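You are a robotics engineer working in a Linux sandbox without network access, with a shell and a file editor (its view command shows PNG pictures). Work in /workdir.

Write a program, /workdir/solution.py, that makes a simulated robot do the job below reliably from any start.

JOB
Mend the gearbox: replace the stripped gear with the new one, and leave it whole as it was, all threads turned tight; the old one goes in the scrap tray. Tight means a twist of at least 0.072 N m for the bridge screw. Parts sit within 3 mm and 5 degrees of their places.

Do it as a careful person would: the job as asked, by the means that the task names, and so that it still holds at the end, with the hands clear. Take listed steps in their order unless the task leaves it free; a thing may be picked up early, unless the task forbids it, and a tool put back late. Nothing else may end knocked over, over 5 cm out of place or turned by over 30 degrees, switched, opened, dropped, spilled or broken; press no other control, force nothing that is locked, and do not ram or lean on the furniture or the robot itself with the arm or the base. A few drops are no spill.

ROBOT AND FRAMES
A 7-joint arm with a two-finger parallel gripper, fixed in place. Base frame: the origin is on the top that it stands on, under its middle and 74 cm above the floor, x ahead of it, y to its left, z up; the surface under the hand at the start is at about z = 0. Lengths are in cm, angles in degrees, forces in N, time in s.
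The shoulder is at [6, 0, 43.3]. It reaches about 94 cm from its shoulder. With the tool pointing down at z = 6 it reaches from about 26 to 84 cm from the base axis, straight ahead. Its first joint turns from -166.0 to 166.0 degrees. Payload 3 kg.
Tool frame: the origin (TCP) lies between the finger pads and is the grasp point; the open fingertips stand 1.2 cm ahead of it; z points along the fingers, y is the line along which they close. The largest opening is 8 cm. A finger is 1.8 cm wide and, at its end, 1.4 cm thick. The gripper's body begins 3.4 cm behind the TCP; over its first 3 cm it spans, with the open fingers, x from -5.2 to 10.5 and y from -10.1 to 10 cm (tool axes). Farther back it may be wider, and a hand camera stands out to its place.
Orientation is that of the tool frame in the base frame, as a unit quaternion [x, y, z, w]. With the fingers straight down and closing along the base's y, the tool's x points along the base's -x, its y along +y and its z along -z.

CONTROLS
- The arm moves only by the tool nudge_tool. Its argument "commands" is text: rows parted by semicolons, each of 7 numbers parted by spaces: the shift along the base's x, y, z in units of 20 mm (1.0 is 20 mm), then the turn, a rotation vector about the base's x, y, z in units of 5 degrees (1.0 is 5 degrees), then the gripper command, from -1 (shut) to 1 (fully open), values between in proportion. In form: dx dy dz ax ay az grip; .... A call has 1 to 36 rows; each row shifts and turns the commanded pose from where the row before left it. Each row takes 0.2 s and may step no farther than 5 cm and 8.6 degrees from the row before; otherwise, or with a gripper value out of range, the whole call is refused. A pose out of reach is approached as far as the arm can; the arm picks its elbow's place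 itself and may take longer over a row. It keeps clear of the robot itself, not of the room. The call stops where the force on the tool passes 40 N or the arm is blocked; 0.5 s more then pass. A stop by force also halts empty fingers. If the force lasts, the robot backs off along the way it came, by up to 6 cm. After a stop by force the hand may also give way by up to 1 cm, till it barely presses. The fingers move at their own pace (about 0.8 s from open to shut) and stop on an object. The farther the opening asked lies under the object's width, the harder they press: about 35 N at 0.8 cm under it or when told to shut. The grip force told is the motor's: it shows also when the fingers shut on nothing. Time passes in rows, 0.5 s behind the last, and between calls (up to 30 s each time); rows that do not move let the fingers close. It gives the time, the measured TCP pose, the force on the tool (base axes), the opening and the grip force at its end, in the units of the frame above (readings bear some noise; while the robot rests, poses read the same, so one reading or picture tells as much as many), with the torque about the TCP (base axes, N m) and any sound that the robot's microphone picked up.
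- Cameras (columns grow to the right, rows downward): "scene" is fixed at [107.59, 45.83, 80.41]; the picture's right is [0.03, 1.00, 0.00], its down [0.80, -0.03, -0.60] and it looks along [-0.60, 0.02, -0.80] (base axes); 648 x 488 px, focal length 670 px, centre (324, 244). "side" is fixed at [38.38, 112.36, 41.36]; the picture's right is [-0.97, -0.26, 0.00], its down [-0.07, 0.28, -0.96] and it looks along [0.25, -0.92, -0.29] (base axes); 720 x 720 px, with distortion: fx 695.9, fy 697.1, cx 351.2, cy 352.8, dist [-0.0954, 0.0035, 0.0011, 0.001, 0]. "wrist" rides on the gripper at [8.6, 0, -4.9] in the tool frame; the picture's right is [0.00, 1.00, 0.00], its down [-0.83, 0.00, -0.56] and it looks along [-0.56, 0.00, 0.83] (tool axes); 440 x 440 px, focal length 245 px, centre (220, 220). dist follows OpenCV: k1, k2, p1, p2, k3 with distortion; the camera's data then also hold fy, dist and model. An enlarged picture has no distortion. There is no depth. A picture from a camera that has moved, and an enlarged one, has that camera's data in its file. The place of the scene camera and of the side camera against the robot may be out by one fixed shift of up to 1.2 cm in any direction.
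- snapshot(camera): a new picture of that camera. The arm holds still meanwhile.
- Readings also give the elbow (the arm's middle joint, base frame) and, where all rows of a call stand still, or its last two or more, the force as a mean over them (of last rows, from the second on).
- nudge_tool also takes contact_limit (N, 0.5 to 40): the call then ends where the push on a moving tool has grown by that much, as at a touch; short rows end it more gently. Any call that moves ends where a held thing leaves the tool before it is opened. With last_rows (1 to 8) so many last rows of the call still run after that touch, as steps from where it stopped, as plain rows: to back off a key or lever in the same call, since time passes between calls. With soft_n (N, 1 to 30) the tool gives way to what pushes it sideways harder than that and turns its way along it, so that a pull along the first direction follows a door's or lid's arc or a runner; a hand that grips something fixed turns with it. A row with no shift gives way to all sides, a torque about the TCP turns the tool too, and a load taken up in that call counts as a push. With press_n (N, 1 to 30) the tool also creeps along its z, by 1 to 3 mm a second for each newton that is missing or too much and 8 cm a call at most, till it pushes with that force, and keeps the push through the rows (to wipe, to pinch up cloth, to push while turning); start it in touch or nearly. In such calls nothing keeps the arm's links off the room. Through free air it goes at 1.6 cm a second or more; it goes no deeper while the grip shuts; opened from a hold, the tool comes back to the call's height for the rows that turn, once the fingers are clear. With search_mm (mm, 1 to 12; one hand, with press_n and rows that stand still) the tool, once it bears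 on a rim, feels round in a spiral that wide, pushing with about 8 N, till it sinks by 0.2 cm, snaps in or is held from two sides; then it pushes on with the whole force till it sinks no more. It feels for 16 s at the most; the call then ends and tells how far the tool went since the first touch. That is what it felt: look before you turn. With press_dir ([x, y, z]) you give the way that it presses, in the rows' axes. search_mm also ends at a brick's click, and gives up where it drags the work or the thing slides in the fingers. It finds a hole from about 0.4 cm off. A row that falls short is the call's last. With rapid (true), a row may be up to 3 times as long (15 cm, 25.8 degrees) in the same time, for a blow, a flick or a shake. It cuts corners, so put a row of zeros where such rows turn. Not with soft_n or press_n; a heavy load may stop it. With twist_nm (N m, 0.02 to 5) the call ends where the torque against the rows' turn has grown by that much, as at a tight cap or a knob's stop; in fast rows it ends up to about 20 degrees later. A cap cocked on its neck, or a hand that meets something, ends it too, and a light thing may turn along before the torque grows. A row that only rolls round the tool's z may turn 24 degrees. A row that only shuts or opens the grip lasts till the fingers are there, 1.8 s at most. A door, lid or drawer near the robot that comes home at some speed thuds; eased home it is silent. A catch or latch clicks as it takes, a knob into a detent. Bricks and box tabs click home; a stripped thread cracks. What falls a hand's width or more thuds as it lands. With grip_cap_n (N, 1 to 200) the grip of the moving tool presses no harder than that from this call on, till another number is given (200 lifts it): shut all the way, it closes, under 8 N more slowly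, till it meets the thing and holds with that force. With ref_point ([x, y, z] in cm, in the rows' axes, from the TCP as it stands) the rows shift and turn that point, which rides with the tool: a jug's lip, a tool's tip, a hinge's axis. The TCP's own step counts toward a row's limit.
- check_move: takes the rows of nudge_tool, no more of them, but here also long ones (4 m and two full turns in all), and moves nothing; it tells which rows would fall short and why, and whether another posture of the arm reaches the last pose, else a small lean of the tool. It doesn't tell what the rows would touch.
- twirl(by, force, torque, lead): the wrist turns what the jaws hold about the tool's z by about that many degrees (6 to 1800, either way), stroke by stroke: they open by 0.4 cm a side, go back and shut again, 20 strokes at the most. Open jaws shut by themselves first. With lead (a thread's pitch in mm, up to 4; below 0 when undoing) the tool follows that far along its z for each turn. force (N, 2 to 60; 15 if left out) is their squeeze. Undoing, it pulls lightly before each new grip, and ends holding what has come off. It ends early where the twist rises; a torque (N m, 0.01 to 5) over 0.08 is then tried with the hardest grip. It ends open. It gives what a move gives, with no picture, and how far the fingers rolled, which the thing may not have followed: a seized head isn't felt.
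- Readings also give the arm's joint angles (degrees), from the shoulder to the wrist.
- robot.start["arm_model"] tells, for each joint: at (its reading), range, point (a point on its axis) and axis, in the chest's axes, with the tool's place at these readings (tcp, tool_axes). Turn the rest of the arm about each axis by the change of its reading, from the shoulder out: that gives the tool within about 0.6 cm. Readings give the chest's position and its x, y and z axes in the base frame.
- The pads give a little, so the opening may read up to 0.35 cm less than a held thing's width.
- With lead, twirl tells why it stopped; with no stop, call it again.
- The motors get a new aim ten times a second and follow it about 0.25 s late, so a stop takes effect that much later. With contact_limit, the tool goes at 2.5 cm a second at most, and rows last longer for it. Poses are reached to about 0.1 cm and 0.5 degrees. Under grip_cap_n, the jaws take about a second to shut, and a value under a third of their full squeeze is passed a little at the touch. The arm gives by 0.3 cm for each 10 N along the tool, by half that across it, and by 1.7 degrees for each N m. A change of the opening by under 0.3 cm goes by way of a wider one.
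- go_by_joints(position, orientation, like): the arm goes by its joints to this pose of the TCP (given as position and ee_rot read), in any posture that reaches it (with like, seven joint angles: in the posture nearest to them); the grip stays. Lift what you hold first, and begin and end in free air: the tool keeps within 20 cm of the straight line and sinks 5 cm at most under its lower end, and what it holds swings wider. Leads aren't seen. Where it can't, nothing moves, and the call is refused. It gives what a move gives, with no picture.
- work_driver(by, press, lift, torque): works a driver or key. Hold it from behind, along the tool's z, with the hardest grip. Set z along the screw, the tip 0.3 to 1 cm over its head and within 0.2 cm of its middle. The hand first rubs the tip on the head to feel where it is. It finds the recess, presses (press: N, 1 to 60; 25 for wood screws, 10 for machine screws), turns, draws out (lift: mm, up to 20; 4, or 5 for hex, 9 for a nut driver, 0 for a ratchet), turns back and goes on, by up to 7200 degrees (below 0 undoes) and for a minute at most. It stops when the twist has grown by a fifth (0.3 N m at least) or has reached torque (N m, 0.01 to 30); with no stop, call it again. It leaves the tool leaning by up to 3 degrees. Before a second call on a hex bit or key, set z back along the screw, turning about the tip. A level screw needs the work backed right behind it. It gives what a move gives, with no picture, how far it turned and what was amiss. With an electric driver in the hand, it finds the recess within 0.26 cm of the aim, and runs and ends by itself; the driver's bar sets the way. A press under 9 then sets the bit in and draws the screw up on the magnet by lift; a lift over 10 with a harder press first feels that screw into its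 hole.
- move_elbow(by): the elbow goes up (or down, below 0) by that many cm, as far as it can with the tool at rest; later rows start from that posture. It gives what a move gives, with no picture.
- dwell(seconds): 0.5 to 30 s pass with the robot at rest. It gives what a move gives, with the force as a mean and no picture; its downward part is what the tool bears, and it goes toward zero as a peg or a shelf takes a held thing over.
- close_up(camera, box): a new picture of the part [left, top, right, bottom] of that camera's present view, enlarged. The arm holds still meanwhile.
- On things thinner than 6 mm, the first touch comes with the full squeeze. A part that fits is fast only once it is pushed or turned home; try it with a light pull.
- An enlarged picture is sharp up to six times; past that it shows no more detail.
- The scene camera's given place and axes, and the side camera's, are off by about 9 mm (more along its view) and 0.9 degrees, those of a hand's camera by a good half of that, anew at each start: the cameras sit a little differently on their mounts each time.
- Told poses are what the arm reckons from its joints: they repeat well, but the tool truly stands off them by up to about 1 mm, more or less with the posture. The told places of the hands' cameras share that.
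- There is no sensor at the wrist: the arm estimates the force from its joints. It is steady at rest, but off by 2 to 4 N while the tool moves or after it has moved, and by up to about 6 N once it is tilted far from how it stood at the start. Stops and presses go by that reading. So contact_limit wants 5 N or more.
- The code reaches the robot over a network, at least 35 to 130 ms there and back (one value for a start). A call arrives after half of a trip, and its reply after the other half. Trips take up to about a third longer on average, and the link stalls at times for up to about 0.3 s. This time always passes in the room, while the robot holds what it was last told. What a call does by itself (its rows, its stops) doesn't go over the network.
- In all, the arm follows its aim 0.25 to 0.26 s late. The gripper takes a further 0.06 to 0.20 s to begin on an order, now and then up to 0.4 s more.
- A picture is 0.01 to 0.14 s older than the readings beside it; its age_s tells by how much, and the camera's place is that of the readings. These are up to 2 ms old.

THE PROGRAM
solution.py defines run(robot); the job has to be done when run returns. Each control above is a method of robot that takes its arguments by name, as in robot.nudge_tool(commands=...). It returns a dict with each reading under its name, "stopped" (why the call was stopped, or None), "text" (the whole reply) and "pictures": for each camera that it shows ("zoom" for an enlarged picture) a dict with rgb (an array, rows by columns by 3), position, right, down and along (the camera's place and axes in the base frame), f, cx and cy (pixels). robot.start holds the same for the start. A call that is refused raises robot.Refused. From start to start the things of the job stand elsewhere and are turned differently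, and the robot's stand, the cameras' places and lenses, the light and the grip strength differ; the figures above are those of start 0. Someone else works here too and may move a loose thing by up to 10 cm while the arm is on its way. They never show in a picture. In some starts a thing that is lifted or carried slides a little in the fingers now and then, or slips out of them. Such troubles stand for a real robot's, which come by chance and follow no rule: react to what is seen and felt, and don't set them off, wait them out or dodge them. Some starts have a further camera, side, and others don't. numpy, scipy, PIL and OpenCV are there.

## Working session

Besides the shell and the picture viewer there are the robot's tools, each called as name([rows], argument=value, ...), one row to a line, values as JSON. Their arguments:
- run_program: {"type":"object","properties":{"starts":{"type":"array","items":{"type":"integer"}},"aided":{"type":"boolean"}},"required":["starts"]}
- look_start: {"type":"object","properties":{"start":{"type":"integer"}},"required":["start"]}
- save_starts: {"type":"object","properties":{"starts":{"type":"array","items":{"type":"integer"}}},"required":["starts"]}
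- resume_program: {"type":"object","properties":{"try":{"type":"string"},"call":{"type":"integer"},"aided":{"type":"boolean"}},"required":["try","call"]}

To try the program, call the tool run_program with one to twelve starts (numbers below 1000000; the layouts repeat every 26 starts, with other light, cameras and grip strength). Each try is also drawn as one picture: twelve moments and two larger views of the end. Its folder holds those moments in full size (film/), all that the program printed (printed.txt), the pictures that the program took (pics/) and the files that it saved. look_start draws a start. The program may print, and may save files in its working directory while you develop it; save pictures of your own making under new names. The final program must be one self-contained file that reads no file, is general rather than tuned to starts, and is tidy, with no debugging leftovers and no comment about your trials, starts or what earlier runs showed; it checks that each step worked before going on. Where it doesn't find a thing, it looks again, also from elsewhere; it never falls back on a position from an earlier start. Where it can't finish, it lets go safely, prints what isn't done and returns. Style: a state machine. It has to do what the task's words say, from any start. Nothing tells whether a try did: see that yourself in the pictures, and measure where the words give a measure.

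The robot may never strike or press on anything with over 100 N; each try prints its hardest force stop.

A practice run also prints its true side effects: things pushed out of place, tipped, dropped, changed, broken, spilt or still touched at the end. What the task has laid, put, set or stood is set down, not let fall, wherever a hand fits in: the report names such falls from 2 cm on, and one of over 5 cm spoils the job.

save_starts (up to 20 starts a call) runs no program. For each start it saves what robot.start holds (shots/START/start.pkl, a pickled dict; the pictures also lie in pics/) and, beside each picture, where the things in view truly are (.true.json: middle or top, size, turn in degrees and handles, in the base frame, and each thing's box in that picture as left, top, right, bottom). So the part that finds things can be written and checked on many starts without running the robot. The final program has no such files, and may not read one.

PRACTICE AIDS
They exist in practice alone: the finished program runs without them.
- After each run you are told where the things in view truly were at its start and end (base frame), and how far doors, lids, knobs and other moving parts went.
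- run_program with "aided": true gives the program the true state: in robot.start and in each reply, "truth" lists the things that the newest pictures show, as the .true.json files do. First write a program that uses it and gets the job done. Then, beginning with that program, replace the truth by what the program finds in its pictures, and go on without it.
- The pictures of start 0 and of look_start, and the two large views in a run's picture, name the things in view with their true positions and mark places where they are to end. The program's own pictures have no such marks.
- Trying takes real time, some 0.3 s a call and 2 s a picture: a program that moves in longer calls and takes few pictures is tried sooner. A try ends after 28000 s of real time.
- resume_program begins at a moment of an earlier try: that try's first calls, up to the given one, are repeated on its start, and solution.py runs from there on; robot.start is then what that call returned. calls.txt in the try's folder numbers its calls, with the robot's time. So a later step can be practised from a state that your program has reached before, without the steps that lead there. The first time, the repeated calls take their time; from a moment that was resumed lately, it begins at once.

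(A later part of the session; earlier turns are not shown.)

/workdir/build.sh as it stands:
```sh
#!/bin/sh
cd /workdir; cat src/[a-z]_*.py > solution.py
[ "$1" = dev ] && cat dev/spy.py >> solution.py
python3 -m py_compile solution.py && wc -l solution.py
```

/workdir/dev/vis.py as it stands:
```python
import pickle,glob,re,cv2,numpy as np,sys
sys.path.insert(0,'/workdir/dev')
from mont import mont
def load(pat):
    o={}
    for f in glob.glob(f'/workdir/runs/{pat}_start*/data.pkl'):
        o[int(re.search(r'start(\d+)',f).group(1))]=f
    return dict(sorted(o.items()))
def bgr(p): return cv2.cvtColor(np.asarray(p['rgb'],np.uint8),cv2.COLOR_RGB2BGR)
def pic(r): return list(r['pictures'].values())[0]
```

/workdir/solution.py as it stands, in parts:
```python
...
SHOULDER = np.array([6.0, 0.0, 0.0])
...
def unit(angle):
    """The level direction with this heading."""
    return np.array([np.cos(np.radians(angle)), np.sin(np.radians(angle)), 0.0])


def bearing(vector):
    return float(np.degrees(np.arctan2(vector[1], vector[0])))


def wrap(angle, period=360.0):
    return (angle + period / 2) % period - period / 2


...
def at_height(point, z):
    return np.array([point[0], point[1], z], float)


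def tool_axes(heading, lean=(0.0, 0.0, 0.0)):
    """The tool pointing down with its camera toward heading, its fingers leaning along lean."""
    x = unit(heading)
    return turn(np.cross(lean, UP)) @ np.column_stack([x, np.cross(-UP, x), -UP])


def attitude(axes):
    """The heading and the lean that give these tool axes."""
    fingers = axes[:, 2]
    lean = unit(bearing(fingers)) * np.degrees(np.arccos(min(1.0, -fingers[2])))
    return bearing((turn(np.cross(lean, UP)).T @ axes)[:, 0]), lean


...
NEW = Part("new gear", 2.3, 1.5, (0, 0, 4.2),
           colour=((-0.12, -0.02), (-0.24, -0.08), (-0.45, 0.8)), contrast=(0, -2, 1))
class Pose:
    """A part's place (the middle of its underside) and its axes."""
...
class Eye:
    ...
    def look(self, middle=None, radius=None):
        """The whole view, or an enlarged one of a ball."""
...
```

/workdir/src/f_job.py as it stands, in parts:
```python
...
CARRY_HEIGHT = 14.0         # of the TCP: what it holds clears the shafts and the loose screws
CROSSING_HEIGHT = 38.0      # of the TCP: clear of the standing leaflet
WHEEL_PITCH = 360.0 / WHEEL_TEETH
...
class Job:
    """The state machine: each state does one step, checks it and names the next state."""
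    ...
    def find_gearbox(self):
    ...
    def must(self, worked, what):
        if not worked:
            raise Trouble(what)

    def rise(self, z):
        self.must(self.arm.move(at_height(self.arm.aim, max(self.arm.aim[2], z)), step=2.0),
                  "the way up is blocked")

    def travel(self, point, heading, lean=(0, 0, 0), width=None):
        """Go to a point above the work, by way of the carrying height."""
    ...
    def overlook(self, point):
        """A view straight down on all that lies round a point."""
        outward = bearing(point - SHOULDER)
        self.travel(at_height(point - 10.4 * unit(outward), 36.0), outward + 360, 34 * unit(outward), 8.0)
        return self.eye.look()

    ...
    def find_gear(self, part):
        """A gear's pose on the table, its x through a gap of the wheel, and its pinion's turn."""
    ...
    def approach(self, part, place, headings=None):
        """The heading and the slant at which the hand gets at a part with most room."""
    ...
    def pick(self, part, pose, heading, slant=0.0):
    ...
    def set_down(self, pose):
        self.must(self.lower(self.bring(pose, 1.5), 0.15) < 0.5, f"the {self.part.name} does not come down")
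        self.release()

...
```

```bash
cd /workdir && cat dev/spy.py && cat dev/show.sh && cat dev/summ.py && cat dev/lib.py && ls dev runs | head -100
```

```text
# ======== development only ========
import pickle, sys, traceback
class Spy:
    def __init__(s, r):
        s._r=r; s.start=r.start; s.Refused=r.Refused; s.f=open('log.txt','w',buffering=1); s.n=0; s.job=None; s.T={}; s.t=0; s.pics={}
    def __getattr__(s,name):
        fn=getattr(s._r,name)
        def call(**kw):
            s.n+=1
            who='/'.join(f.name for f in traceback.extract_stack()[-8:-1] if f.name not in('run','send','move','call','<module>','_run_code','run_path','_run_module_as_main','_run_module_code'))
            r=fn(**kw)
            o=f"{s.n} {who} "
            if 'position' in r:
                s.t=r['time']; P=Pose(r['position'],Rotation.from_quat(r['ee_rot']).as_matrix())
                G=s.job.gearbox if s.job and s.job.gearbox else Pose.level((0,0,0),0)
                o+=f"t{s.t:.0f} p{np.round(G.local(r['position']),2).tolist()} h{attitude(P.axes)[0]:.0f} e{r['elbow'][2]:.0f} o{r['opening']} F{np.round(r.get('mean force',r['wrist_force'])).astype(int).tolist()}"
                if r['stopped']: o+=' STOP '+r['stopped'][:70]
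                if 'out of reach' in r['text']: o+=' REACH'
                if r.get('sound'): o+=' SOUND '+str(r['sound'])
                seen={}
                for t in r.get('truth',[]):
                    if 'centre' not in t: continue
                    k=t['name']
                    if k=='bridge screw': k='screw%d'%(G.local(t['centre'])[0]>0)
                    if k in seen: k+='b'
                    seen[k]=1
                    now=(t['centre'],t['yaw'],t['tilt'])
                    if s.T.get(k,now)!=now:
                        o+=f" |{k.split()[0]} {np.round(G.local(t['centre']),1).tolist()} y{t['yaw']:.0f} t{t['tilt']}"
                        if s.job.part and s.job.part.name.split()[0]==k.split()[0]: o+=f" in{np.round(P.local(t['centre']),2).tolist()}"
                    s.T[k]=now
            else:
                o+=name; s.pics[s.n]=dict(pic=list(r['pictures'].values())[0],who=who,truth=r.get('truth'),tool=(s.job.arm.position,s.job.arm.axes),mount=s.job.eye.mount,shift=s.job.eye.shift,part=s.job.part and s.job.part.name,grip=s.job.grip and (s.job.grip.origin,s.job.grip.axes),gearbox=s.job.gearbox and (s.job.gearbox.origin,s.job.gearbox.axes))
            s.f.write(o+'\n')
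            return r
        return call
def _state(job):
    g=job.gearbox
    return dict(g=g and (g.origin.tolist(),g.axes.tolist()),mount=job.eye.mount.tolist(),shift=job.eye.shift.tolist(),screws=[(s.place.tolist(),s.seated) for s in job.screws],
       parked={k.name:(p.origin.tolist(),p.yaw) for k,p in job.parked.items()},pinion=float(job.pinion))
def run(robot):
    spy=Spy(robot); job=Job(spy); spy.job=job
    def hook(name):
        fn=getattr(Job,name)
        def wrapped(self):
            spy.f.write(f'== {name} call {spy.n} t {spy.t} STATE {_state(job)}\n'); return fn(self)
        wrapped.__name__=name; setattr(Job,name,wrapped)
    for name in STATES: hook(name)
    for name in ('bring','release'):
        def mk(fn,name):
            def w(self,*a,**k):
                if name=='release': self.eye.look(self.arm.position+2*self.arm.axes[:,2],4.0)
                r=fn(self,*a,**k)
                if name=='bring': self.eye.look(self.arm.position+2*self.arm.axes[:,2],4.0)
                return r
            w.__name__='_'; return w
        if INHAND: setattr(Job,name,mk(getattr(Job,name),name))
    try: job.run()
    finally:
        print('t',spy.t,'calls',spy.n); pickle.dump(spy.pics,open('pics.pkl','wb'))
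STATES='find_gearbox loosen_screws remove_bridge remove_brass_gear scrap_old_gear fit_new_gear fit_brass_gear fit_bridge tighten_screws finish'.split()
INHAND=True
#!/bin/sh
# show.sh run from to
awk -v a=$2 -v b=$3 '($1=="==" && $4>=a && $4<=b) || ($1+0>=a && $1+0<=b && $1!="==")' /workdir/runs/$1/log.txt | sed -E 's/STATE.*//; s#^([0-9]+) [a-z_/]*/([a-z_]+/[a-z_]+) #\1 \2 #; s/STOP stopped in row/STOP/; s/, /,/g' | cut -c1-${4:-190}
import sys,re,glob,numpy as np
for pat in sys.argv[1:]:
  for f in sorted(glob.glob(f'/workdir/runs/{pat}*/log.txt'),key=lambda f:(f.split('/')[-2][:3],int(f.split('/')[-2].split('start')[1]))):
    out=[];last={};inh={};emin=99
    for l in open(f):
        if l.startswith('=='): continue
        n=l.split()[0]; who=l.split()[1].split('/')
        e=re.search(r' e(\d+)',l)
        if e: emin=min(emin,int(e.group(1)))
        if 'STOP' in l: out.append(f"{n}:{who[-1]} STOP{'40' if '40 N' in l else ''}{'-left' if 'left the tool' in l else ''}{'-blocked' if 'blocked' in l else ''}")
        if 'REACH' in l: out.append(f'{n}:REACH')
        if 'SOUND' in l: out.append(f"{n}:{l.split('SOUND')[1].split('|')[0].strip()[:30]}")
        for m in re.finditer(r'\|(\w+) (\[.*?\]) y(-?\d+) t(\d+)(?: in(\[.*?\]))?',l):
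            k=m.group(1);p=np.array(eval(m.group(2)));t=int(m.group(4))
            if m.group(5):
                q=np.array(eval(m.group(5)))
                if k in inh and (np.linalg.norm(q-inh[k][0])>0.22 or abs(t-inh[k][1])>3): out.append(f'{n}:{who[-2]}/{who[-1]} {k} slid{np.round(q-inh[k][0],1).tolist()} t{t} z{p[2]}'); inh[k]=(q,t)
                inh.setdefault(k,(q,t))
            else:
                inh.pop(k,None)
                if not k.startswith('screw') and (k not in last or np.linalg.norm(p-last[k])>0.4 or t>4) and p[2]<4 or k in('leaflet','cross','scrap'): out.append(f'{n}:{k} MOVED{p.tolist()} t{t}')
                elif k.startswith('screw') and t>25: out.append(f'{n}:{k} t{t} z{p[2]}')
            last[k]=p
    print(f.split('/')[-2],'elbow',emin,'; '.join(out).replace(', ',','))
import sys,glob; sys.path.insert(0,'/workdir/dev')
from vis import *
for f in sorted(glob.glob('/workdir/src/[a-e]_*.py')): exec(compile(open(f).read(),f,'exec'))
def data():
    L={**load('027'),**load('028'),**load('029')}
    for s,f in L.items(): yield s,pickle.load(open(f,'rb'))
def truth(r): return {t['name']:t for t in r['truth']}
def exactB(D):
    t=truth(D['start'])['bridge plate']; u=unit(t['yaw']); v=unit(t['yaw']-90); c=np.array(t['centre'])
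    return Pose.level(round(c@u)*u+round(c@v)*v+7.4*UP,t['yaw'])

def alltruth(D):
    T={}
    for k in ('scene','survey','start'): T.update(truth(D[k]))
    return T
M=pickle.load(open('/workdir/dev/mounts.pkl','rb'))
def box(D):
    B=exactB(D); return Pose.level(at_height(B.origin,0),B.yaw)
def trayc(T):
    t=T.get('scrap tray') or T.get('scrap'); return at_height(t.get('centre') or t.get('top'),0),t['yaw']
dev:
base.py
base2.py
lib.py
m1.png
m2.png
mont.py
mounts.pkl
show.sh
spy.py
summ.py
t1.py
t2.py
t3.py
t4.py
t5.py
t6.py
t7.py
vis.py

runs:
003_start0
004_start0
005_start0
006_start0
007_start0
008_start0
009_start0
010_start1
010_start2
010_start3
010_start4
010_start5
010_start6
011_start3
012_start3
013_start3
014_start3
015_start0
016_start0
017_start0
018_start0
019_start3
020_start0
021_start0
022_start0
023_start0
024_start0
025_start0
026_start0
027_start0
027_start1
027_start10
027_start11
027_start2
027_start3
027_start4
027_start5
027_start6
027_start7
027_start8
027_start9
028_start12
028_start13
028_start14
028_start15
028_start16
028_start17
028_start18
028_start19
028_start20
028_start21
028_start22
028_start23
029_start24
029_start25
030_start12
030_start24
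031_start24
031_start3
032_start0
032_start12
032_start3
032_start8
033_start19
033_start3
```

View /workdir/start0/pics/000_scene.png

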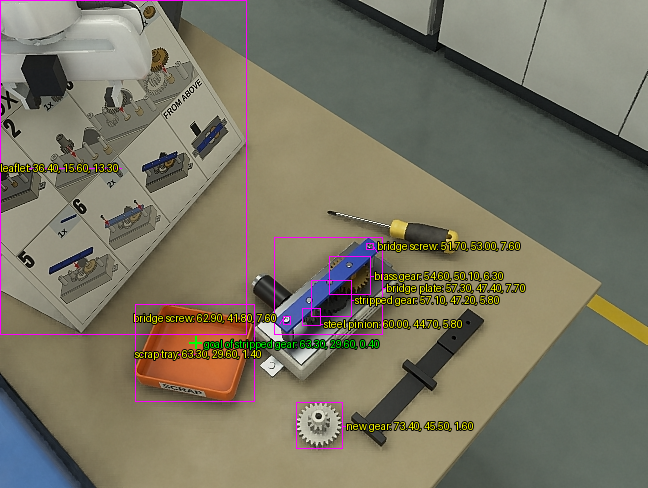

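```bash
cd /workdir && tail -45 solution.py; cat runs/033_start3/printed.txt | head -60; python3 -c "
import pickle
s=pickle.load(open('shots/3/start.pkl','rb')); import pprint; pprint.pprint(s['arm_model'],width=200); print(s.keys())"
```

```text
        arm.move(hold=3)
        unloaded, step = arm.force, -0.8 * UP
        for _ in range(7):
            if not arm.move(arm.aim + step, step=0.4, hold=3):
                return False
            force = arm.force - unloaded
            if force[2] > TIGHT_PRESS - 1.5 and np.hypot(*force[:2]) < 3.0:
                break
            step = at_height(0.02 * force, -0.03 * (TIGHT_PRESS + 2.0 - force[2]))
        return force[2] > TIGHT_PRESS - 4.0 and abs(arm.position[2] - screw.seated) < 0.1

    def tighten(self, screw):
        """Twist with the fingertips pressed on the head, which does not depend on the grip's strength."""
        arm = self.arm
        self.travel(screw.at(1.0), screw.low + 175, width=0.0)
        twists = 0
        for _ in range(6):
            if self.press_head(screw, screw.low + 175):
                twists += arm.move(heading=arm.heading - 70, spin=5.0) and arm.position[2] > screw.seated - 0.1
            arm.move(at_height(arm.aim, screw.seated + 0.4), step=0.8)
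            if twists == 3:
                return
        raise Trouble("the fingertips do not hold on a screw's head")


def run(robot):
    Job(robot).run()
def run(robot):
    j=Job(robot); a=j.arm
    def p(tag): print(tag,np.round(a.reply['elbow']),np.round(a.reply['joint angles']))
    j.find_gearbox(); p('cal')
    S=Screw(j.gearbox([7.9,0,0]))
    j.travel(S.at(1.2),S.low)
    for k in range(2):
        a.move(heading=S.high,spin=22); p('high'); a.move(heading=S.low,spin=22); p('low')
    g,_=j.find_gear(NEW); p('inspect')
    h,s=j.approach(NEW,g.origin); print(h-bearing(g.origin-SHOULDER),s)
    t=grip_pose(NEW,g.origin,h,s)
    j.travel(t.origin+10*UP,h,s*unit(h)); p('over')
    r=robot.move_elbow(by=20); print(r['text'][:300]); a.read(r); p('raised')
    j.travel(t.origin+2*UP,h,s*unit(h)); p('down')
    j.lower(t.origin); p('lower')
    a.move(hold=10); p('hold')
    j.survey(); p('survey')
    r=robot.move_elbow(by=20); a.read(r); p('raised')
cal [ 2. 29. 57.] [113.  58. -67. 120.  69.  56.  51.]
high [14. 25. 63.] [  80.   39.  -21.  121.   32.   25. -207.]
low [ 1. 30. 55.] [113.  60. -56. 117.  73.  49.  52.]
high [15. 24. 64.] [  75.   38.  -17.  122.   24.   24. -203.]
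low [ 1. 30. 56.] [112.  58. -54. 117.  71.  47.  52.]
inspect [36. -5. 54.] [ 157.  -62. -126.  109.  -89.   36. -127.]
345.0 0.0
over [39. -2. 45.] [ 164.  -82. -110.   83.  -80.   72. -132.]
time: 59.0
position: [66.15, 35.94, 13.57]
ee_rot: [0.991, 0.137, 0.003, 0.0]
wrist_force: [-0.5, 0.4, -1.0]
moment: [-0.2, 0.01, 0.21]
opening: 7.99
grip_force: 0.1
joint angles: [163.6, -82.2, -109.5, 83.2, -79.8, 71.7, -131.9]
elbow: [38.58, -1.5, 44.79]
out of reach, approached as far as the arm
raised [39. -2. 45.] [ 164.  -82. -110.   83.  -80.   72. -132.]
down [38. -1. 37.] [ 164.  -98. -103.   78.  -96.   75. -133.]
lower [38. -1. 36.] [ 164.  -99. -104.   77.  -96.   74. -133.]
hold [38. -1. 36.] [ 164.  -99. -104.   77.  -96.   74. -133.]
survey [ 27. -23.  53.] [ 118.  -75.  -76.  157. -100.   61. -122.]
raised [ 14. -11.  73.] [  94.  -29.  -59.  157.  -78.   16. -123.]
{'at': [38.45, -2.94, 1.6, 148.81, 0.17, 34.13, 39.94],
 'axis': [[0.0, 0.0, 1.0], [-0.6218, 0.7831, 0.0], [-0.0402, -0.0319, 0.9987], [-0.6434, 0.7655, -0.0014], [0.4302, 0.3601, -0.8278], [-0.6415, 0.7671, 0.0003], [-0.0003, 0.0001, -1.0]],
 'point': [[6.0, 0.0, 0.0], [6.0, 0.0, 0.0], [4.73, -1.01, 31.56], [11.04, 4.29, 31.99], [32.78, 22.52, 4.83], [32.78, 22.52, 4.83], [39.53, 28.17, -5.88]],
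 'range': [[-164.0, 164.0], [-99.0, 99.0], [-164.0, 164.0], [6.0, 174.0], [-164.0, 164.0], [-33.0, 179.0], [-209.0, 119.0]],
 'slides': [False, False, False, False, False, False, False],
 'tcp': [39.53, 28.17, -15.88],
 'tool_axes': [[-1.0, 0.0007, 0.0003], [0.0007, 1.0, 0.0001], [-0.0003, 0.0001, -1.0]]}
dict_keys(['stopped', 'text', 'time', 'position', 'ee_rot', 'wrist_force', 'moment', 'opening', 'grip_force', 'joint angles', 'elbow', 'chest position', 'chest axes', 'pictures', 'arm_model'])
```

```bash
cd /workdir && python3 dev/summ.py 032; grep -h '^==' runs/032_start12/log.txt | cut -c1-60; grep -n 'in\[' runs/032_start12/log.txt | sed -E 's#^[0-9]+:([0-9]+) [a-z_/]*/([a-z_]+/[a-z_]+) #\1 \2 #' | cut -c1-200 | head -80
```

```text
032_start0 elbow 99 305:brass MOVED[26.9,4.2,1.0] t0; 383:pinch STOP40; 409:pinch STOP40; 422:pinch STOP40; 477:pinch STOP40
032_start3 elbow 99 289:leaflet MOVED[-0.1,27.3,13.3] t0; 291:REACH; 292:new MOVED[-19.7,-12.7,1.6] t0; 329:lower STOP; 331:overlook/travel brass slid[-20.5,-5.6,27.1] t180 z1.0
032_start8 elbow 99 330:screw1b t26 z0.8; 371:pinch STOP40; 400:pinch STOP40; 408:pinch STOP40; 433:stroke STOP40
032_start12 elbow 99 281:bring/travel new slid[0.2,-0.2,0.0] t0 z12.0; 319:w/release brass slid[-0.0,0.0,0.2] t0 z6.3; 364:pinch STOP40; 417:pinch STOP40; 522:pinch STOP40
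== find_gearbox call 0 t 0 STATE {'g': None, 'mount': [0.0, 
== loosen_screws call 12 t 20.0 STATE {'g': ([53.77091110565
== remove_bridge call 190 t 298.0 STATE {'g': ([53.660867885
== remove_brass_gear call 218 t 334.9 STATE {'g': ([53.66086
== scrap_old_gear call 241 t 368.6 STATE {'g': ([53.66086788
== fit_new_gear call 264 t 402.3 STATE {'g': ([53.6608678852
== fit_brass_gear call 292 t 442.2 STATE {'g': ([53.66086788
== fit_bridge call 321 t 484.9 STATE {'g': ([53.660867885248
== tighten_screws call 350 t 524.8 STATE {'g': ([53.66086788
== finish call 619 t 930.6 STATE {'g': ([53.66086788524814, 
205 pick_from_seat/pick t319 p[-0.09, 0.0, 9.75] h-45 o2.36 F[1, 0, -1] |bridge [-0.1, 0.0, 8.8] y135 t0 in[-0.02, -0.0, 0.95] |screw0 [-8.0, 0.0, 8.7] y-152 t0 |screw1 [7.9, -0.0, 8.7] y-152 t0
206 pick/rise t320 p[-0.07, -0.04, 13.99] h-45 o2.36 F[2, 1, -3] |bridge [-0.1, 0.0, 13.0] y135 t1 in[-0.0, 0.05, 0.99] |screw0 [-8.1, -0.1, 12.9] y-152 t1 |screw1 [7.9, -0.0, 12.9] y-152 t1
207 bring/travel t322 p[14.13, 10.0, 13.98] h-47 o2.36 F[1, -2, -3] |bridge [14.2, 10.0, 13.0] y132 t1 in[-0.02, -0.05, 0.98] |screw1 [6.3, 10.3, 12.9] y-155 t1 |screw1b [22.0, 9.6, 13.0] y-155 t1
208 travel/settle t324 p[14.16, 9.97, 2.82] h-48 o2.36 F[2, -2, -2] |bridge [14.2, 10.0, 1.8] y132 t0 in[0.01, -0.02, 1.02] |screw1 [6.3, 10.3, 1.7] y-155 t0 |screw1b [22.1, 9.5, 1.8] y-155 t0
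209 travel/settle t325 p[14.16, 9.95, 2.79] h-48 o2.36 F[2, -1, -2] |bridge [14.2, 10.0, 1.8] y132 t1 in[-0.0, 0.01, 0.99] |screw1 [6.3, 10.3, 1.8] y-155 t1 |screw1b [22.1, 9.5, 1.7] y-155 t1
210 travel/settle t326 p[14.27, 10.02, 2.82] h-48 o2.36 F[2, 0, -1] |bridge [14.3, 10.0, 1.8] y131 t1 in[-0.02, -0.07, 1.02] |screw1 [6.4, 10.5, 1.7] y-156 t1 |screw1b [22.2, 9.5, 1.8] y-156 t1
211 travel/settle t326 p[14.16, 9.98, 2.77] h-48 o2.36 F[2, -2, -1] |bridge [14.2, 10.0, 1.8] y132 t1 in[-0.01, -0.02, 0.97] |screw1 [6.2, 10.4, 1.8] y-155 t1 |screw1b [22.1, 9.5, 1.7] y-155 t1
213 set_down/lower t329 p[14.2, 9.97, 1.3] h-48 o2.36 F[2, -2, 2] |bridge [14.2, 9.9, 0.3] y132 t0 in[-0.03, -0.08, 1.0] |screw1 [6.3, 10.5, 0.8] y-155 t0 |screw1b [22.1, 9.7, 0.8] y-155 t0
215 w/release t330 p[14.2, 9.98, 1.3] h-48 o2.36 F[2, -2, 4] |bridge [14.2, 10.0, 0.3] y132 t0 in[-0.03, 0.05, 1.0]
229 pick_from_seat/pick t354 p[3.81, 0.02, 10.63] h-45 o2.18 F[0, -1, -4] |brass [3.8, 0.0, 9.5] y135 t0 in[0.05, -0.02, 1.13]
230 pick/rise t354 p[3.79, -0.06, 13.95] h-45 o2.18 F[1, 0, -3] |brass [3.7, -0.1, 12.8] y135 t0 in[0.1, -0.02, 1.15]
231 bring/travel t357 p[-13.03, 10.54, 13.95] h-45 o2.18 F[3, -1, -2] |brass [-13.1, 10.6, 12.8] y135 t0 in[0.1, 0.01, 1.15]
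232 travel/settle t359 p[-13.1, 10.51, 3.71] h-45 o2.18 F[2, -1, -3] |brass [-13.1, 10.6, 2.5] y135 t0 in[0.03, 0.04, 1.21]
233 travel/settle t360 p[-13.0, 10.49, 3.64] h-45 o2.18 F[2, -1, -3] |brass [-13.1, 10.5, 2.5] y135 t0 in[0.06, -0.0, 1.14]
236 set_down/lower t363 p[-13.0, 10.48, 2.19] h-45 o2.18 F[2, -1, 1] |brass [-13.1, 10.5, 1.0] y135 t0 in[0.06, 0.0, 1.19]
252 pick_from_seat/pick t388 p[0.0, -0.09, 12.1] h-45 o1.53 F[1, -2, -2] |stripped [-0.1, 0.1, 10.1] y135 t0 in[0.05, 0.23, 2.0]
253 pick/rise t389 p[-0.02, 0.02, 14.01] h-45 o1.53 F[1, -2, -1] |stripped [-0.1, 0.2, 12.0] y135 t0 in[0.1, 0.2, 2.01]
254 bring/travel t391 p[-20.38, -2.52, 13.98] h-44 o1.53 F[2, 0, -2] |stripped [-20.5, -2.3, 12.0] y136 t0 in[0.1, 0.21, 1.98]
255 travel/settle t393 p[-20.34, -2.62, 5.48] h-44 o1.53 F[2, -1, -2] |stripped [-20.4, -2.4, 3.5] y136 t0 in[0.07, 0.24, 1.98]
256 travel/settle t394 p[-20.43, -2.56, 5.44] h-44 o1.53 F[2, -1, -2] |stripped [-20.5, -2.3, 3.4] y136 t0 in[0.07, 0.26, 2.04]
257 travel/settle t394 p[-20.31, -2.59, 5.42] h-44 o1.53 F[2, -1, -2] |stripped [-20.4, -2.4, 3.4] y136 t0 in[0.11, 0.22, 2.02]
259 set_down/lower t397 p[-20.33, -2.62, 3.95] h-44 o1.53 F[0, -1, 1] |stripped [-20.4, -2.4, 2.0] y136 t0 in[0.1, 0.25, 1.95]
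261 w/release t398 p[-20.33, -2.55, 3.95] h-44 o1.53 F[2, 0, 0] |stripped [-20.4, -2.2, 2.0] y136 t0 in[0.09, 0.32, 1.95]
279 fit_new_gear/pick t423 p[3.86, -7.83, 4.5] h64 o1.51 F[2, 0, -2] |new [3.8, -7.9, 2.5] y-32 t0 in[-0.17, 0.13, 1.99]
280 pick/rise t424 p[3.81, -7.76, 13.96] h64 o1.51 F[1, -2, -1] |new [3.8, -7.8, 12.0] y-32 t0 in[-0.13, 0.0, 1.96]
281 bring/travel t429 p[0.16, -0.0, 13.98] h-74 o1.51 F[1, -2, -1] |new [-0.1, 0.0, 12.0] y-170 t0 in[-0.02, -0.11, 1.99]
282 travel/settle t430 p[0.14, -0.07, 12.54] h-74 o1.51 F[2, -1, -2] |new [-0.1, 0.0, 10.5] y-170 t0 in[-0.0, -0.04, 2.05]
283 travel/settle t430 p[0.05, -0.03, 12.49] h-74 o1.51 F[1, 0, -1] |new [-0.1, 0.1, 10.5] y-170 t0 in[-0.01, -0.0, 2.0]
284 travel/settle t431 p[0.13, -0.05, 12.6] h-74 o1.51 F[1, 0, -1] |new [-0.1, 0.0, 10.6] y-170 t1 in[-0.04, -0.06, 2.01]
285 travel/settle t432 p[0.02, 0.03, 12.55] h-74 o1.51 F[1, 0, 0] |new [-0.1, 0.1, 10.5] y-170 t0 in[-0.06, -0.04, 2.05]
287 insert/lower t437 p[0.1, -0.09, 7.76] h-74 o1.51 F[-2, -1, 6] |new [-0.1, -0.1, 5.8] y-170 t1 in[0.01, -0.1, 1.97]
289 w/release t438 p[0.12, -0.06, 7.77] h-74 o1.51 F[1, 3, 1] |new [-0.1, 0.0, 5.8] y-170 t1 in[-0.02, -0.04, 1.98]
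290 w/release t440 p[0.11, -0.07, 7.76] h-74 o2.72 F[1, -2, 1] |new [-0.1, 0.0, 5.8] y-170 t0 in[-0.03, -0.03, 1.97]
308 fit_brass_gear/pick t467 p[-12.86, 10.55, 3.29] h-145 o2.14 F[3, 0, -3] |brass [-12.9, 10.5, 2.1] y135 t0 in[-0.07, -0.04, 1.19]
309 pick/rise t469 p[-12.88, 10.61, 14.0] h-145 o2.14 F[2, -1, -3] |brass [-13.0, 10.6, 12.8] y135 t0 in[-0.07, -0.1, 1.2]
310 bring/travel t472 p[3.72, -0.01, 14.01] h-45 o2.14 F[2, -1, -3] |brass [3.7, -0.1, 12.8] y-125 t0 in[0.04, -0.06, 1.21]
311 travel/settle t473 p[3.79, -0.06, 11.28] h-45 o2.14 F[3, -2, -3] |brass [3.8, 0.0, 10.1] y-125 t0 in[0.04, 0.07, 1.18]
312 travel/settle t474 p[3.69, 0.01, 11.19] h-46 o2.14 F[2, -2, -2] |brass [3.6, 0.0, 10.0] y-126 t0 in[0.09, -0.01, 1.19]
313 travel/settle t475 p[3.78, -0.01, 11.13] h-46 o2.14 F[2, -1, -3] |brass [3.8, 0.0, 9.9] y-126 t0 in[0.02, 0.0, 1.23]
314 travel/settle t476 p[3.8, 0.01, 11.29] h-45 o2.14 F[1, -2, -4] |brass [3.8, 0.0, 10.1] y-125 t0 in[0.04, -0.02, 1.19]
316 insert/lower t480 p[3.77, -0.02, 7.53] h-45 o2.14 F[1, -1, 0] |brass [3.8, 0.0, 6.3] y-125 t0 in[0.01, 0.02, 1.23]
318 w/release t481 p[3.77, -0.01, 7.66] h-45 o2.14 F[2, 0, -2] |brass [3.8, 0.0, 6.4] y-125 t0 in[0.01, 0.0, 1.26]
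319 w/release t483 p[3.77, 0.01, 7.66] h-45 o3.33 F[2, 0, -1] |brass [3.8, 0.0, 6.3] y-125 t0 in[0.01, -0.01, 1.36]
337 fit_bridge/pick t510 p[14.18, 10.02, 2.43] h-48 o2.36 F[-1, -1, -2] |bridge [14.2, 10.0, 1.3] y132 t0 in[-0.06, 0.02, 1.13] |screw1 [6.2, 10.5, 1.2] y-155 t0 |screw1b [22.1, 9.7, 1.2] y-155 t0
338 pick/rise t512 p[14.23, 10.04, 14.07] h-48 o2.36 F[1, 0, -1] |bridge [14.2, 10.0, 13.0] y132 t0 in[-0.01, -0.01, 1.07] |screw1 [6.2, 10.5, 12.9] y-155 t0 |screw1b [22.1, 9.7, 12.9] y-155 t0
339 bring/travel t514 p[-0.12, 0.04, 14.04] h-45 o2.36 F[-1, 0, -3] |bridge [-0.1, 0.1, 12.9] y135 t1 in[-0.01, 0.04, 1.14] |screw0 [-8.1, 0.2, 12.9] y-152 t1 |screw1 [7.7, 0.1, 12.8] y-152 t1
340 travel/settle t515 p[-0.13, -0.01, 10.45] h-45 o2.36 F[2, -1, -1] |bridge [-0.1, 0.0, 9.3] y135 t1 in[-0.09, 0.02, 1.15] |screw0 [-8.1, 0.1, 9.3] y-152 t1 |screw1 [7.8, 0.1, 9.2] y-152 t1
341 travel/settle t516 p[0.01, 0.0, 10.4] h-45 o2.36 F[2, 0, -2] |bridge [0.0, 0.1, 9.3] y135 t0 in[0.0, 0.06, 1.1] |screw0 [-8.0, 0.2, 9.2] y-152 t0 |screw1 [7.9, 0.1, 9.3] y-152 t0
342 travel/settle t517 p[-0.1, 0.01, 10.52] h-45 o2.36 F[3, 0, -1] |bridge [-0.1, 0.0, 9.4] y135 t0 in[-0.05, -0.01, 1.12] |screw0 [-8.1, 0.1, 9.4] y-152 t0 |screw1 [7.8, 0.2, 9.3] y-152 t0
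343 travel/settle t517 p[-0.08, 0.01, 10.36] h-45 o2.36 F[3, -1, -1] |bridge [-0.1, 0.0, 9.3] y135 t0 in[-0.02, -0.01, 1.06] |screw0 [-8.1, 0.1, 9.2] y-152 t0 |screw1 [7.8, 0.1, 9.2] y-152 t0
345 insert/lower t520 p[-0.07, -0.07, 8.81] h-45 o2.36 F[1, -2, 3] |bridge [0.0, -0.1, 7.7] y135 t0 in[-0.08, 0.01, 1.11] |screw0 [-8.0, 0.0, 8.1] y-152 t0 |screw1 [7.8, -0.1, 8.1] y-147 t0
348 w/release t523 p[-0.07, -0.02, 8.81] h-45 o3.57 F[2, -1, -1] |bridge [-0.1, 0.0, 7.7] y135 t0 in[-0.01, 0.02, 1.11]
```

```bash
cd /workdir && cat > src/b_arm.py <<'EOF'
class Arm:
    """Turns goals into rows and keeps track of the commanded pose.

    Headings are not wrapped: the wrist's roll covers ROLL_RANGE, counted from the arm's bearing.
    """

    ROLL_RANGE = (70.0, 382.0)

    def __init__(self, robot):
        self.robot = robot
        self.aim, self.heading, self.lean = np.zeros(3), 0.0, np.zeros(3)
        self.width = robot.start["opening"]
        self.read(robot.start)
        self.adopt()

    def read(self, reply):
        self.reply = reply
        self.position = np.array(reply["position"], float)
        self.axes = Rotation.from_quat(reply["ee_rot"]).as_matrix()
        self.opening = reply["opening"]
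        self.force = np.array(reply.get("mean force", reply["wrist_force"]), float)
        return reply

    def adopt(self, share=1.0):
        """Take the measured pose, or a share of its difference, as the commanded one."""
        heading, lean = attitude(self.axes)
        rough = bearing(self.position - SHOULDER) + 180.0 - self.reply["joint angles"][6]
        self.heading += share * (rough + wrap(heading - rough) - self.heading)
        self.aim = self.aim + share * (self.position - self.aim)
        self.lean = self.lean + share * (lean - self.lean)

    @property
    def pose(self):
        return Pose(self.position, self.axes)

    def headings(self, point, heading, period=360.0):
        """The equivalents of a heading that the wrist reaches at point, most central first."""
        low, high = np.add(self.ROLL_RANGE, bearing(point - SHOULDER))
        first = low + (heading - low) % period
        return sorted(np.arange(first, high, period), key=lambda h: abs(h - (low + high) / 2))

    def row(self, shift=(0, 0, 0), spin=(0, 0, 0)):
        numbers = [*np.divide(shift, 2.0), *np.divide(spin, 5.0), np.clip(self.width / 4 - 1, -1, 1)]
        return " ".join(f"{number:.5f}" for number in numbers)

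    def plan(self, point=None, heading=None, lean=None, width=None, step=3.0, spin=8.0, hold=0):
        """The rows that lead to a pose, which becomes the commanded one."""
        point = self.aim if point is None else np.array(point, float)
        heading = self.heading if heading is None else heading
        lean = self.lean if lean is None else np.array(lean, float)
        self.width = self.width if width is None else width
        angle = np.hypot(heading - self.heading, np.linalg.norm(lean - self.lean))
        count = int(max(1, np.ceil(np.linalg.norm(point - self.aim) / step), np.ceil(angle / spin)))
        rows, axes = [], tool_axes(self.heading, self.lean)
        for part in np.arange(1, count + 1) / count:
            goal = tool_axes(self.heading + part * (heading - self.heading),
                             self.lean + part * (lean - self.lean))
            rows.append(self.row((point - self.aim) / count,
                                 Rotation.from_matrix(goal @ axes.T).as_rotvec(degrees=True)))
            axes = goal
        self.aim, self.heading, self.lean = point.copy(), heading, lean
        return rows + [self.row()] * hold

    def send(self, rows, **options):
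        """Run rows; False if they were cut short."""
        for first in range(0, len(rows), 36):
            reply = self.read(self.robot.nudge_tool(commands="; ".join(rows[first:first + 36]),
                                                    **options))
            if reply["stopped"] or "out of reach" in reply["text"]:
                self.adopt()
                return False
        return True

    def move(self, point=None, heading=None, lean=None, width=None, step=3.0, spin=8.0, hold=0,
             **options):
        return self.send(self.plan(point, heading, lean, width, step, spin, hold), **options)

    def settle(self, point, heading=None, lean=None, **options):
        """Move in free air, then take out what is left beyond the scatter of the arm's moves."""
        arrived = self.move(point, heading, lean, **options)
        heading, lean = self.heading, self.lean
        for _ in range(3):
            off_axes = Rotation.from_matrix(self.axes @ tool_axes(heading, lean).T).magnitude()
            if not arrived or (np.linalg.norm(self.position - point) < 0.1 and np.degrees(off_axes) < 0.6):
                break
            self.adopt(0.6)
            arrived = self.move(point, heading, lean)
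        return arrived

    def swing(self, point, heading, lean):
        """Go to a pose high in free air by the joints, ending with the elbow upright."""
        outward = bearing(point - SHOULDER)
        upright = [outward, 0.0, 0.0, 140.0, 0.0, 10.0, outward + 180.0 - heading]
        self.read(self.robot.go_by_joints(
            position=[float(value) for value in point], like=[float(value) for value in upright],
            orientation=Rotation.from_matrix(tool_axes(heading, lean)).as_quat().tolist()))
        self.adopt()
        return not self.reply["stopped"]
EOF
python3 - <<'EOF'
import re
s=open('/workdir/src/f_job.py').read()
s=s.replace('''        self.travel(at_height(point - 10.4 * unit(outward), 36.0), outward + 360, 34 * unit(outward), 8.0)
''','''        self.arm.width = 8.0
        self.rise(CROSSING_HEIGHT)
        self.must(self.arm.swing(at_height(point - 10.4 * unit(outward), 36.0), outward + 360,
                                 34 * unit(outward)), "the way is blocked")
''').replace("CROSSING_HEIGHT = 38.0","CROSSING_HEIGHT = 34.0")
open('/workdir/src/f_job.py','w').write(s)
s=open('/workdir/dev/spy.py').read()
s=s.replace("""e{r['elbow'][2]:.0f} ""","""e{r['elbow'][2]:.0f} j{r['joint angles'][0]-bearing(P.origin-SHOULDER):.0f},{r['joint angles'][1]:.0f} """)
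open('/workdir/dev/spy.py','w').write(s)
EOF
./build.sh dev && cat >> solution.py <<'EOF'
INHAND=False
def _exp(self):
    self.find_gearbox()
    a=self.arm
    for k in range(3):
        try:
            gear,_=self.find_gear(NEW)
            self.pick(NEW,gear,*self.approach(NEW,gear.origin))
            h,l,p=a.heading,a.lean,a.aim
            self.eye.look(a.position+2*a.axes[:,2],4.0)
            self.travel(at_height(self.gearbox.origin,14),bearing(self.gearbox.origin-SHOULDER)+270)
            a.move(hold=10)
            self.eye.look(a.position+2*a.axes[:,2],4.0)
            self.travel(p,h,l)
            self.eye.look(a.position+2*a.axes[:,2],4.0)
            self.set_down(gear)
        except Trouble as t:
            print(k,t); self.part=None
Job.run=_exp
EOF
```

```text
1040 solution.py
```

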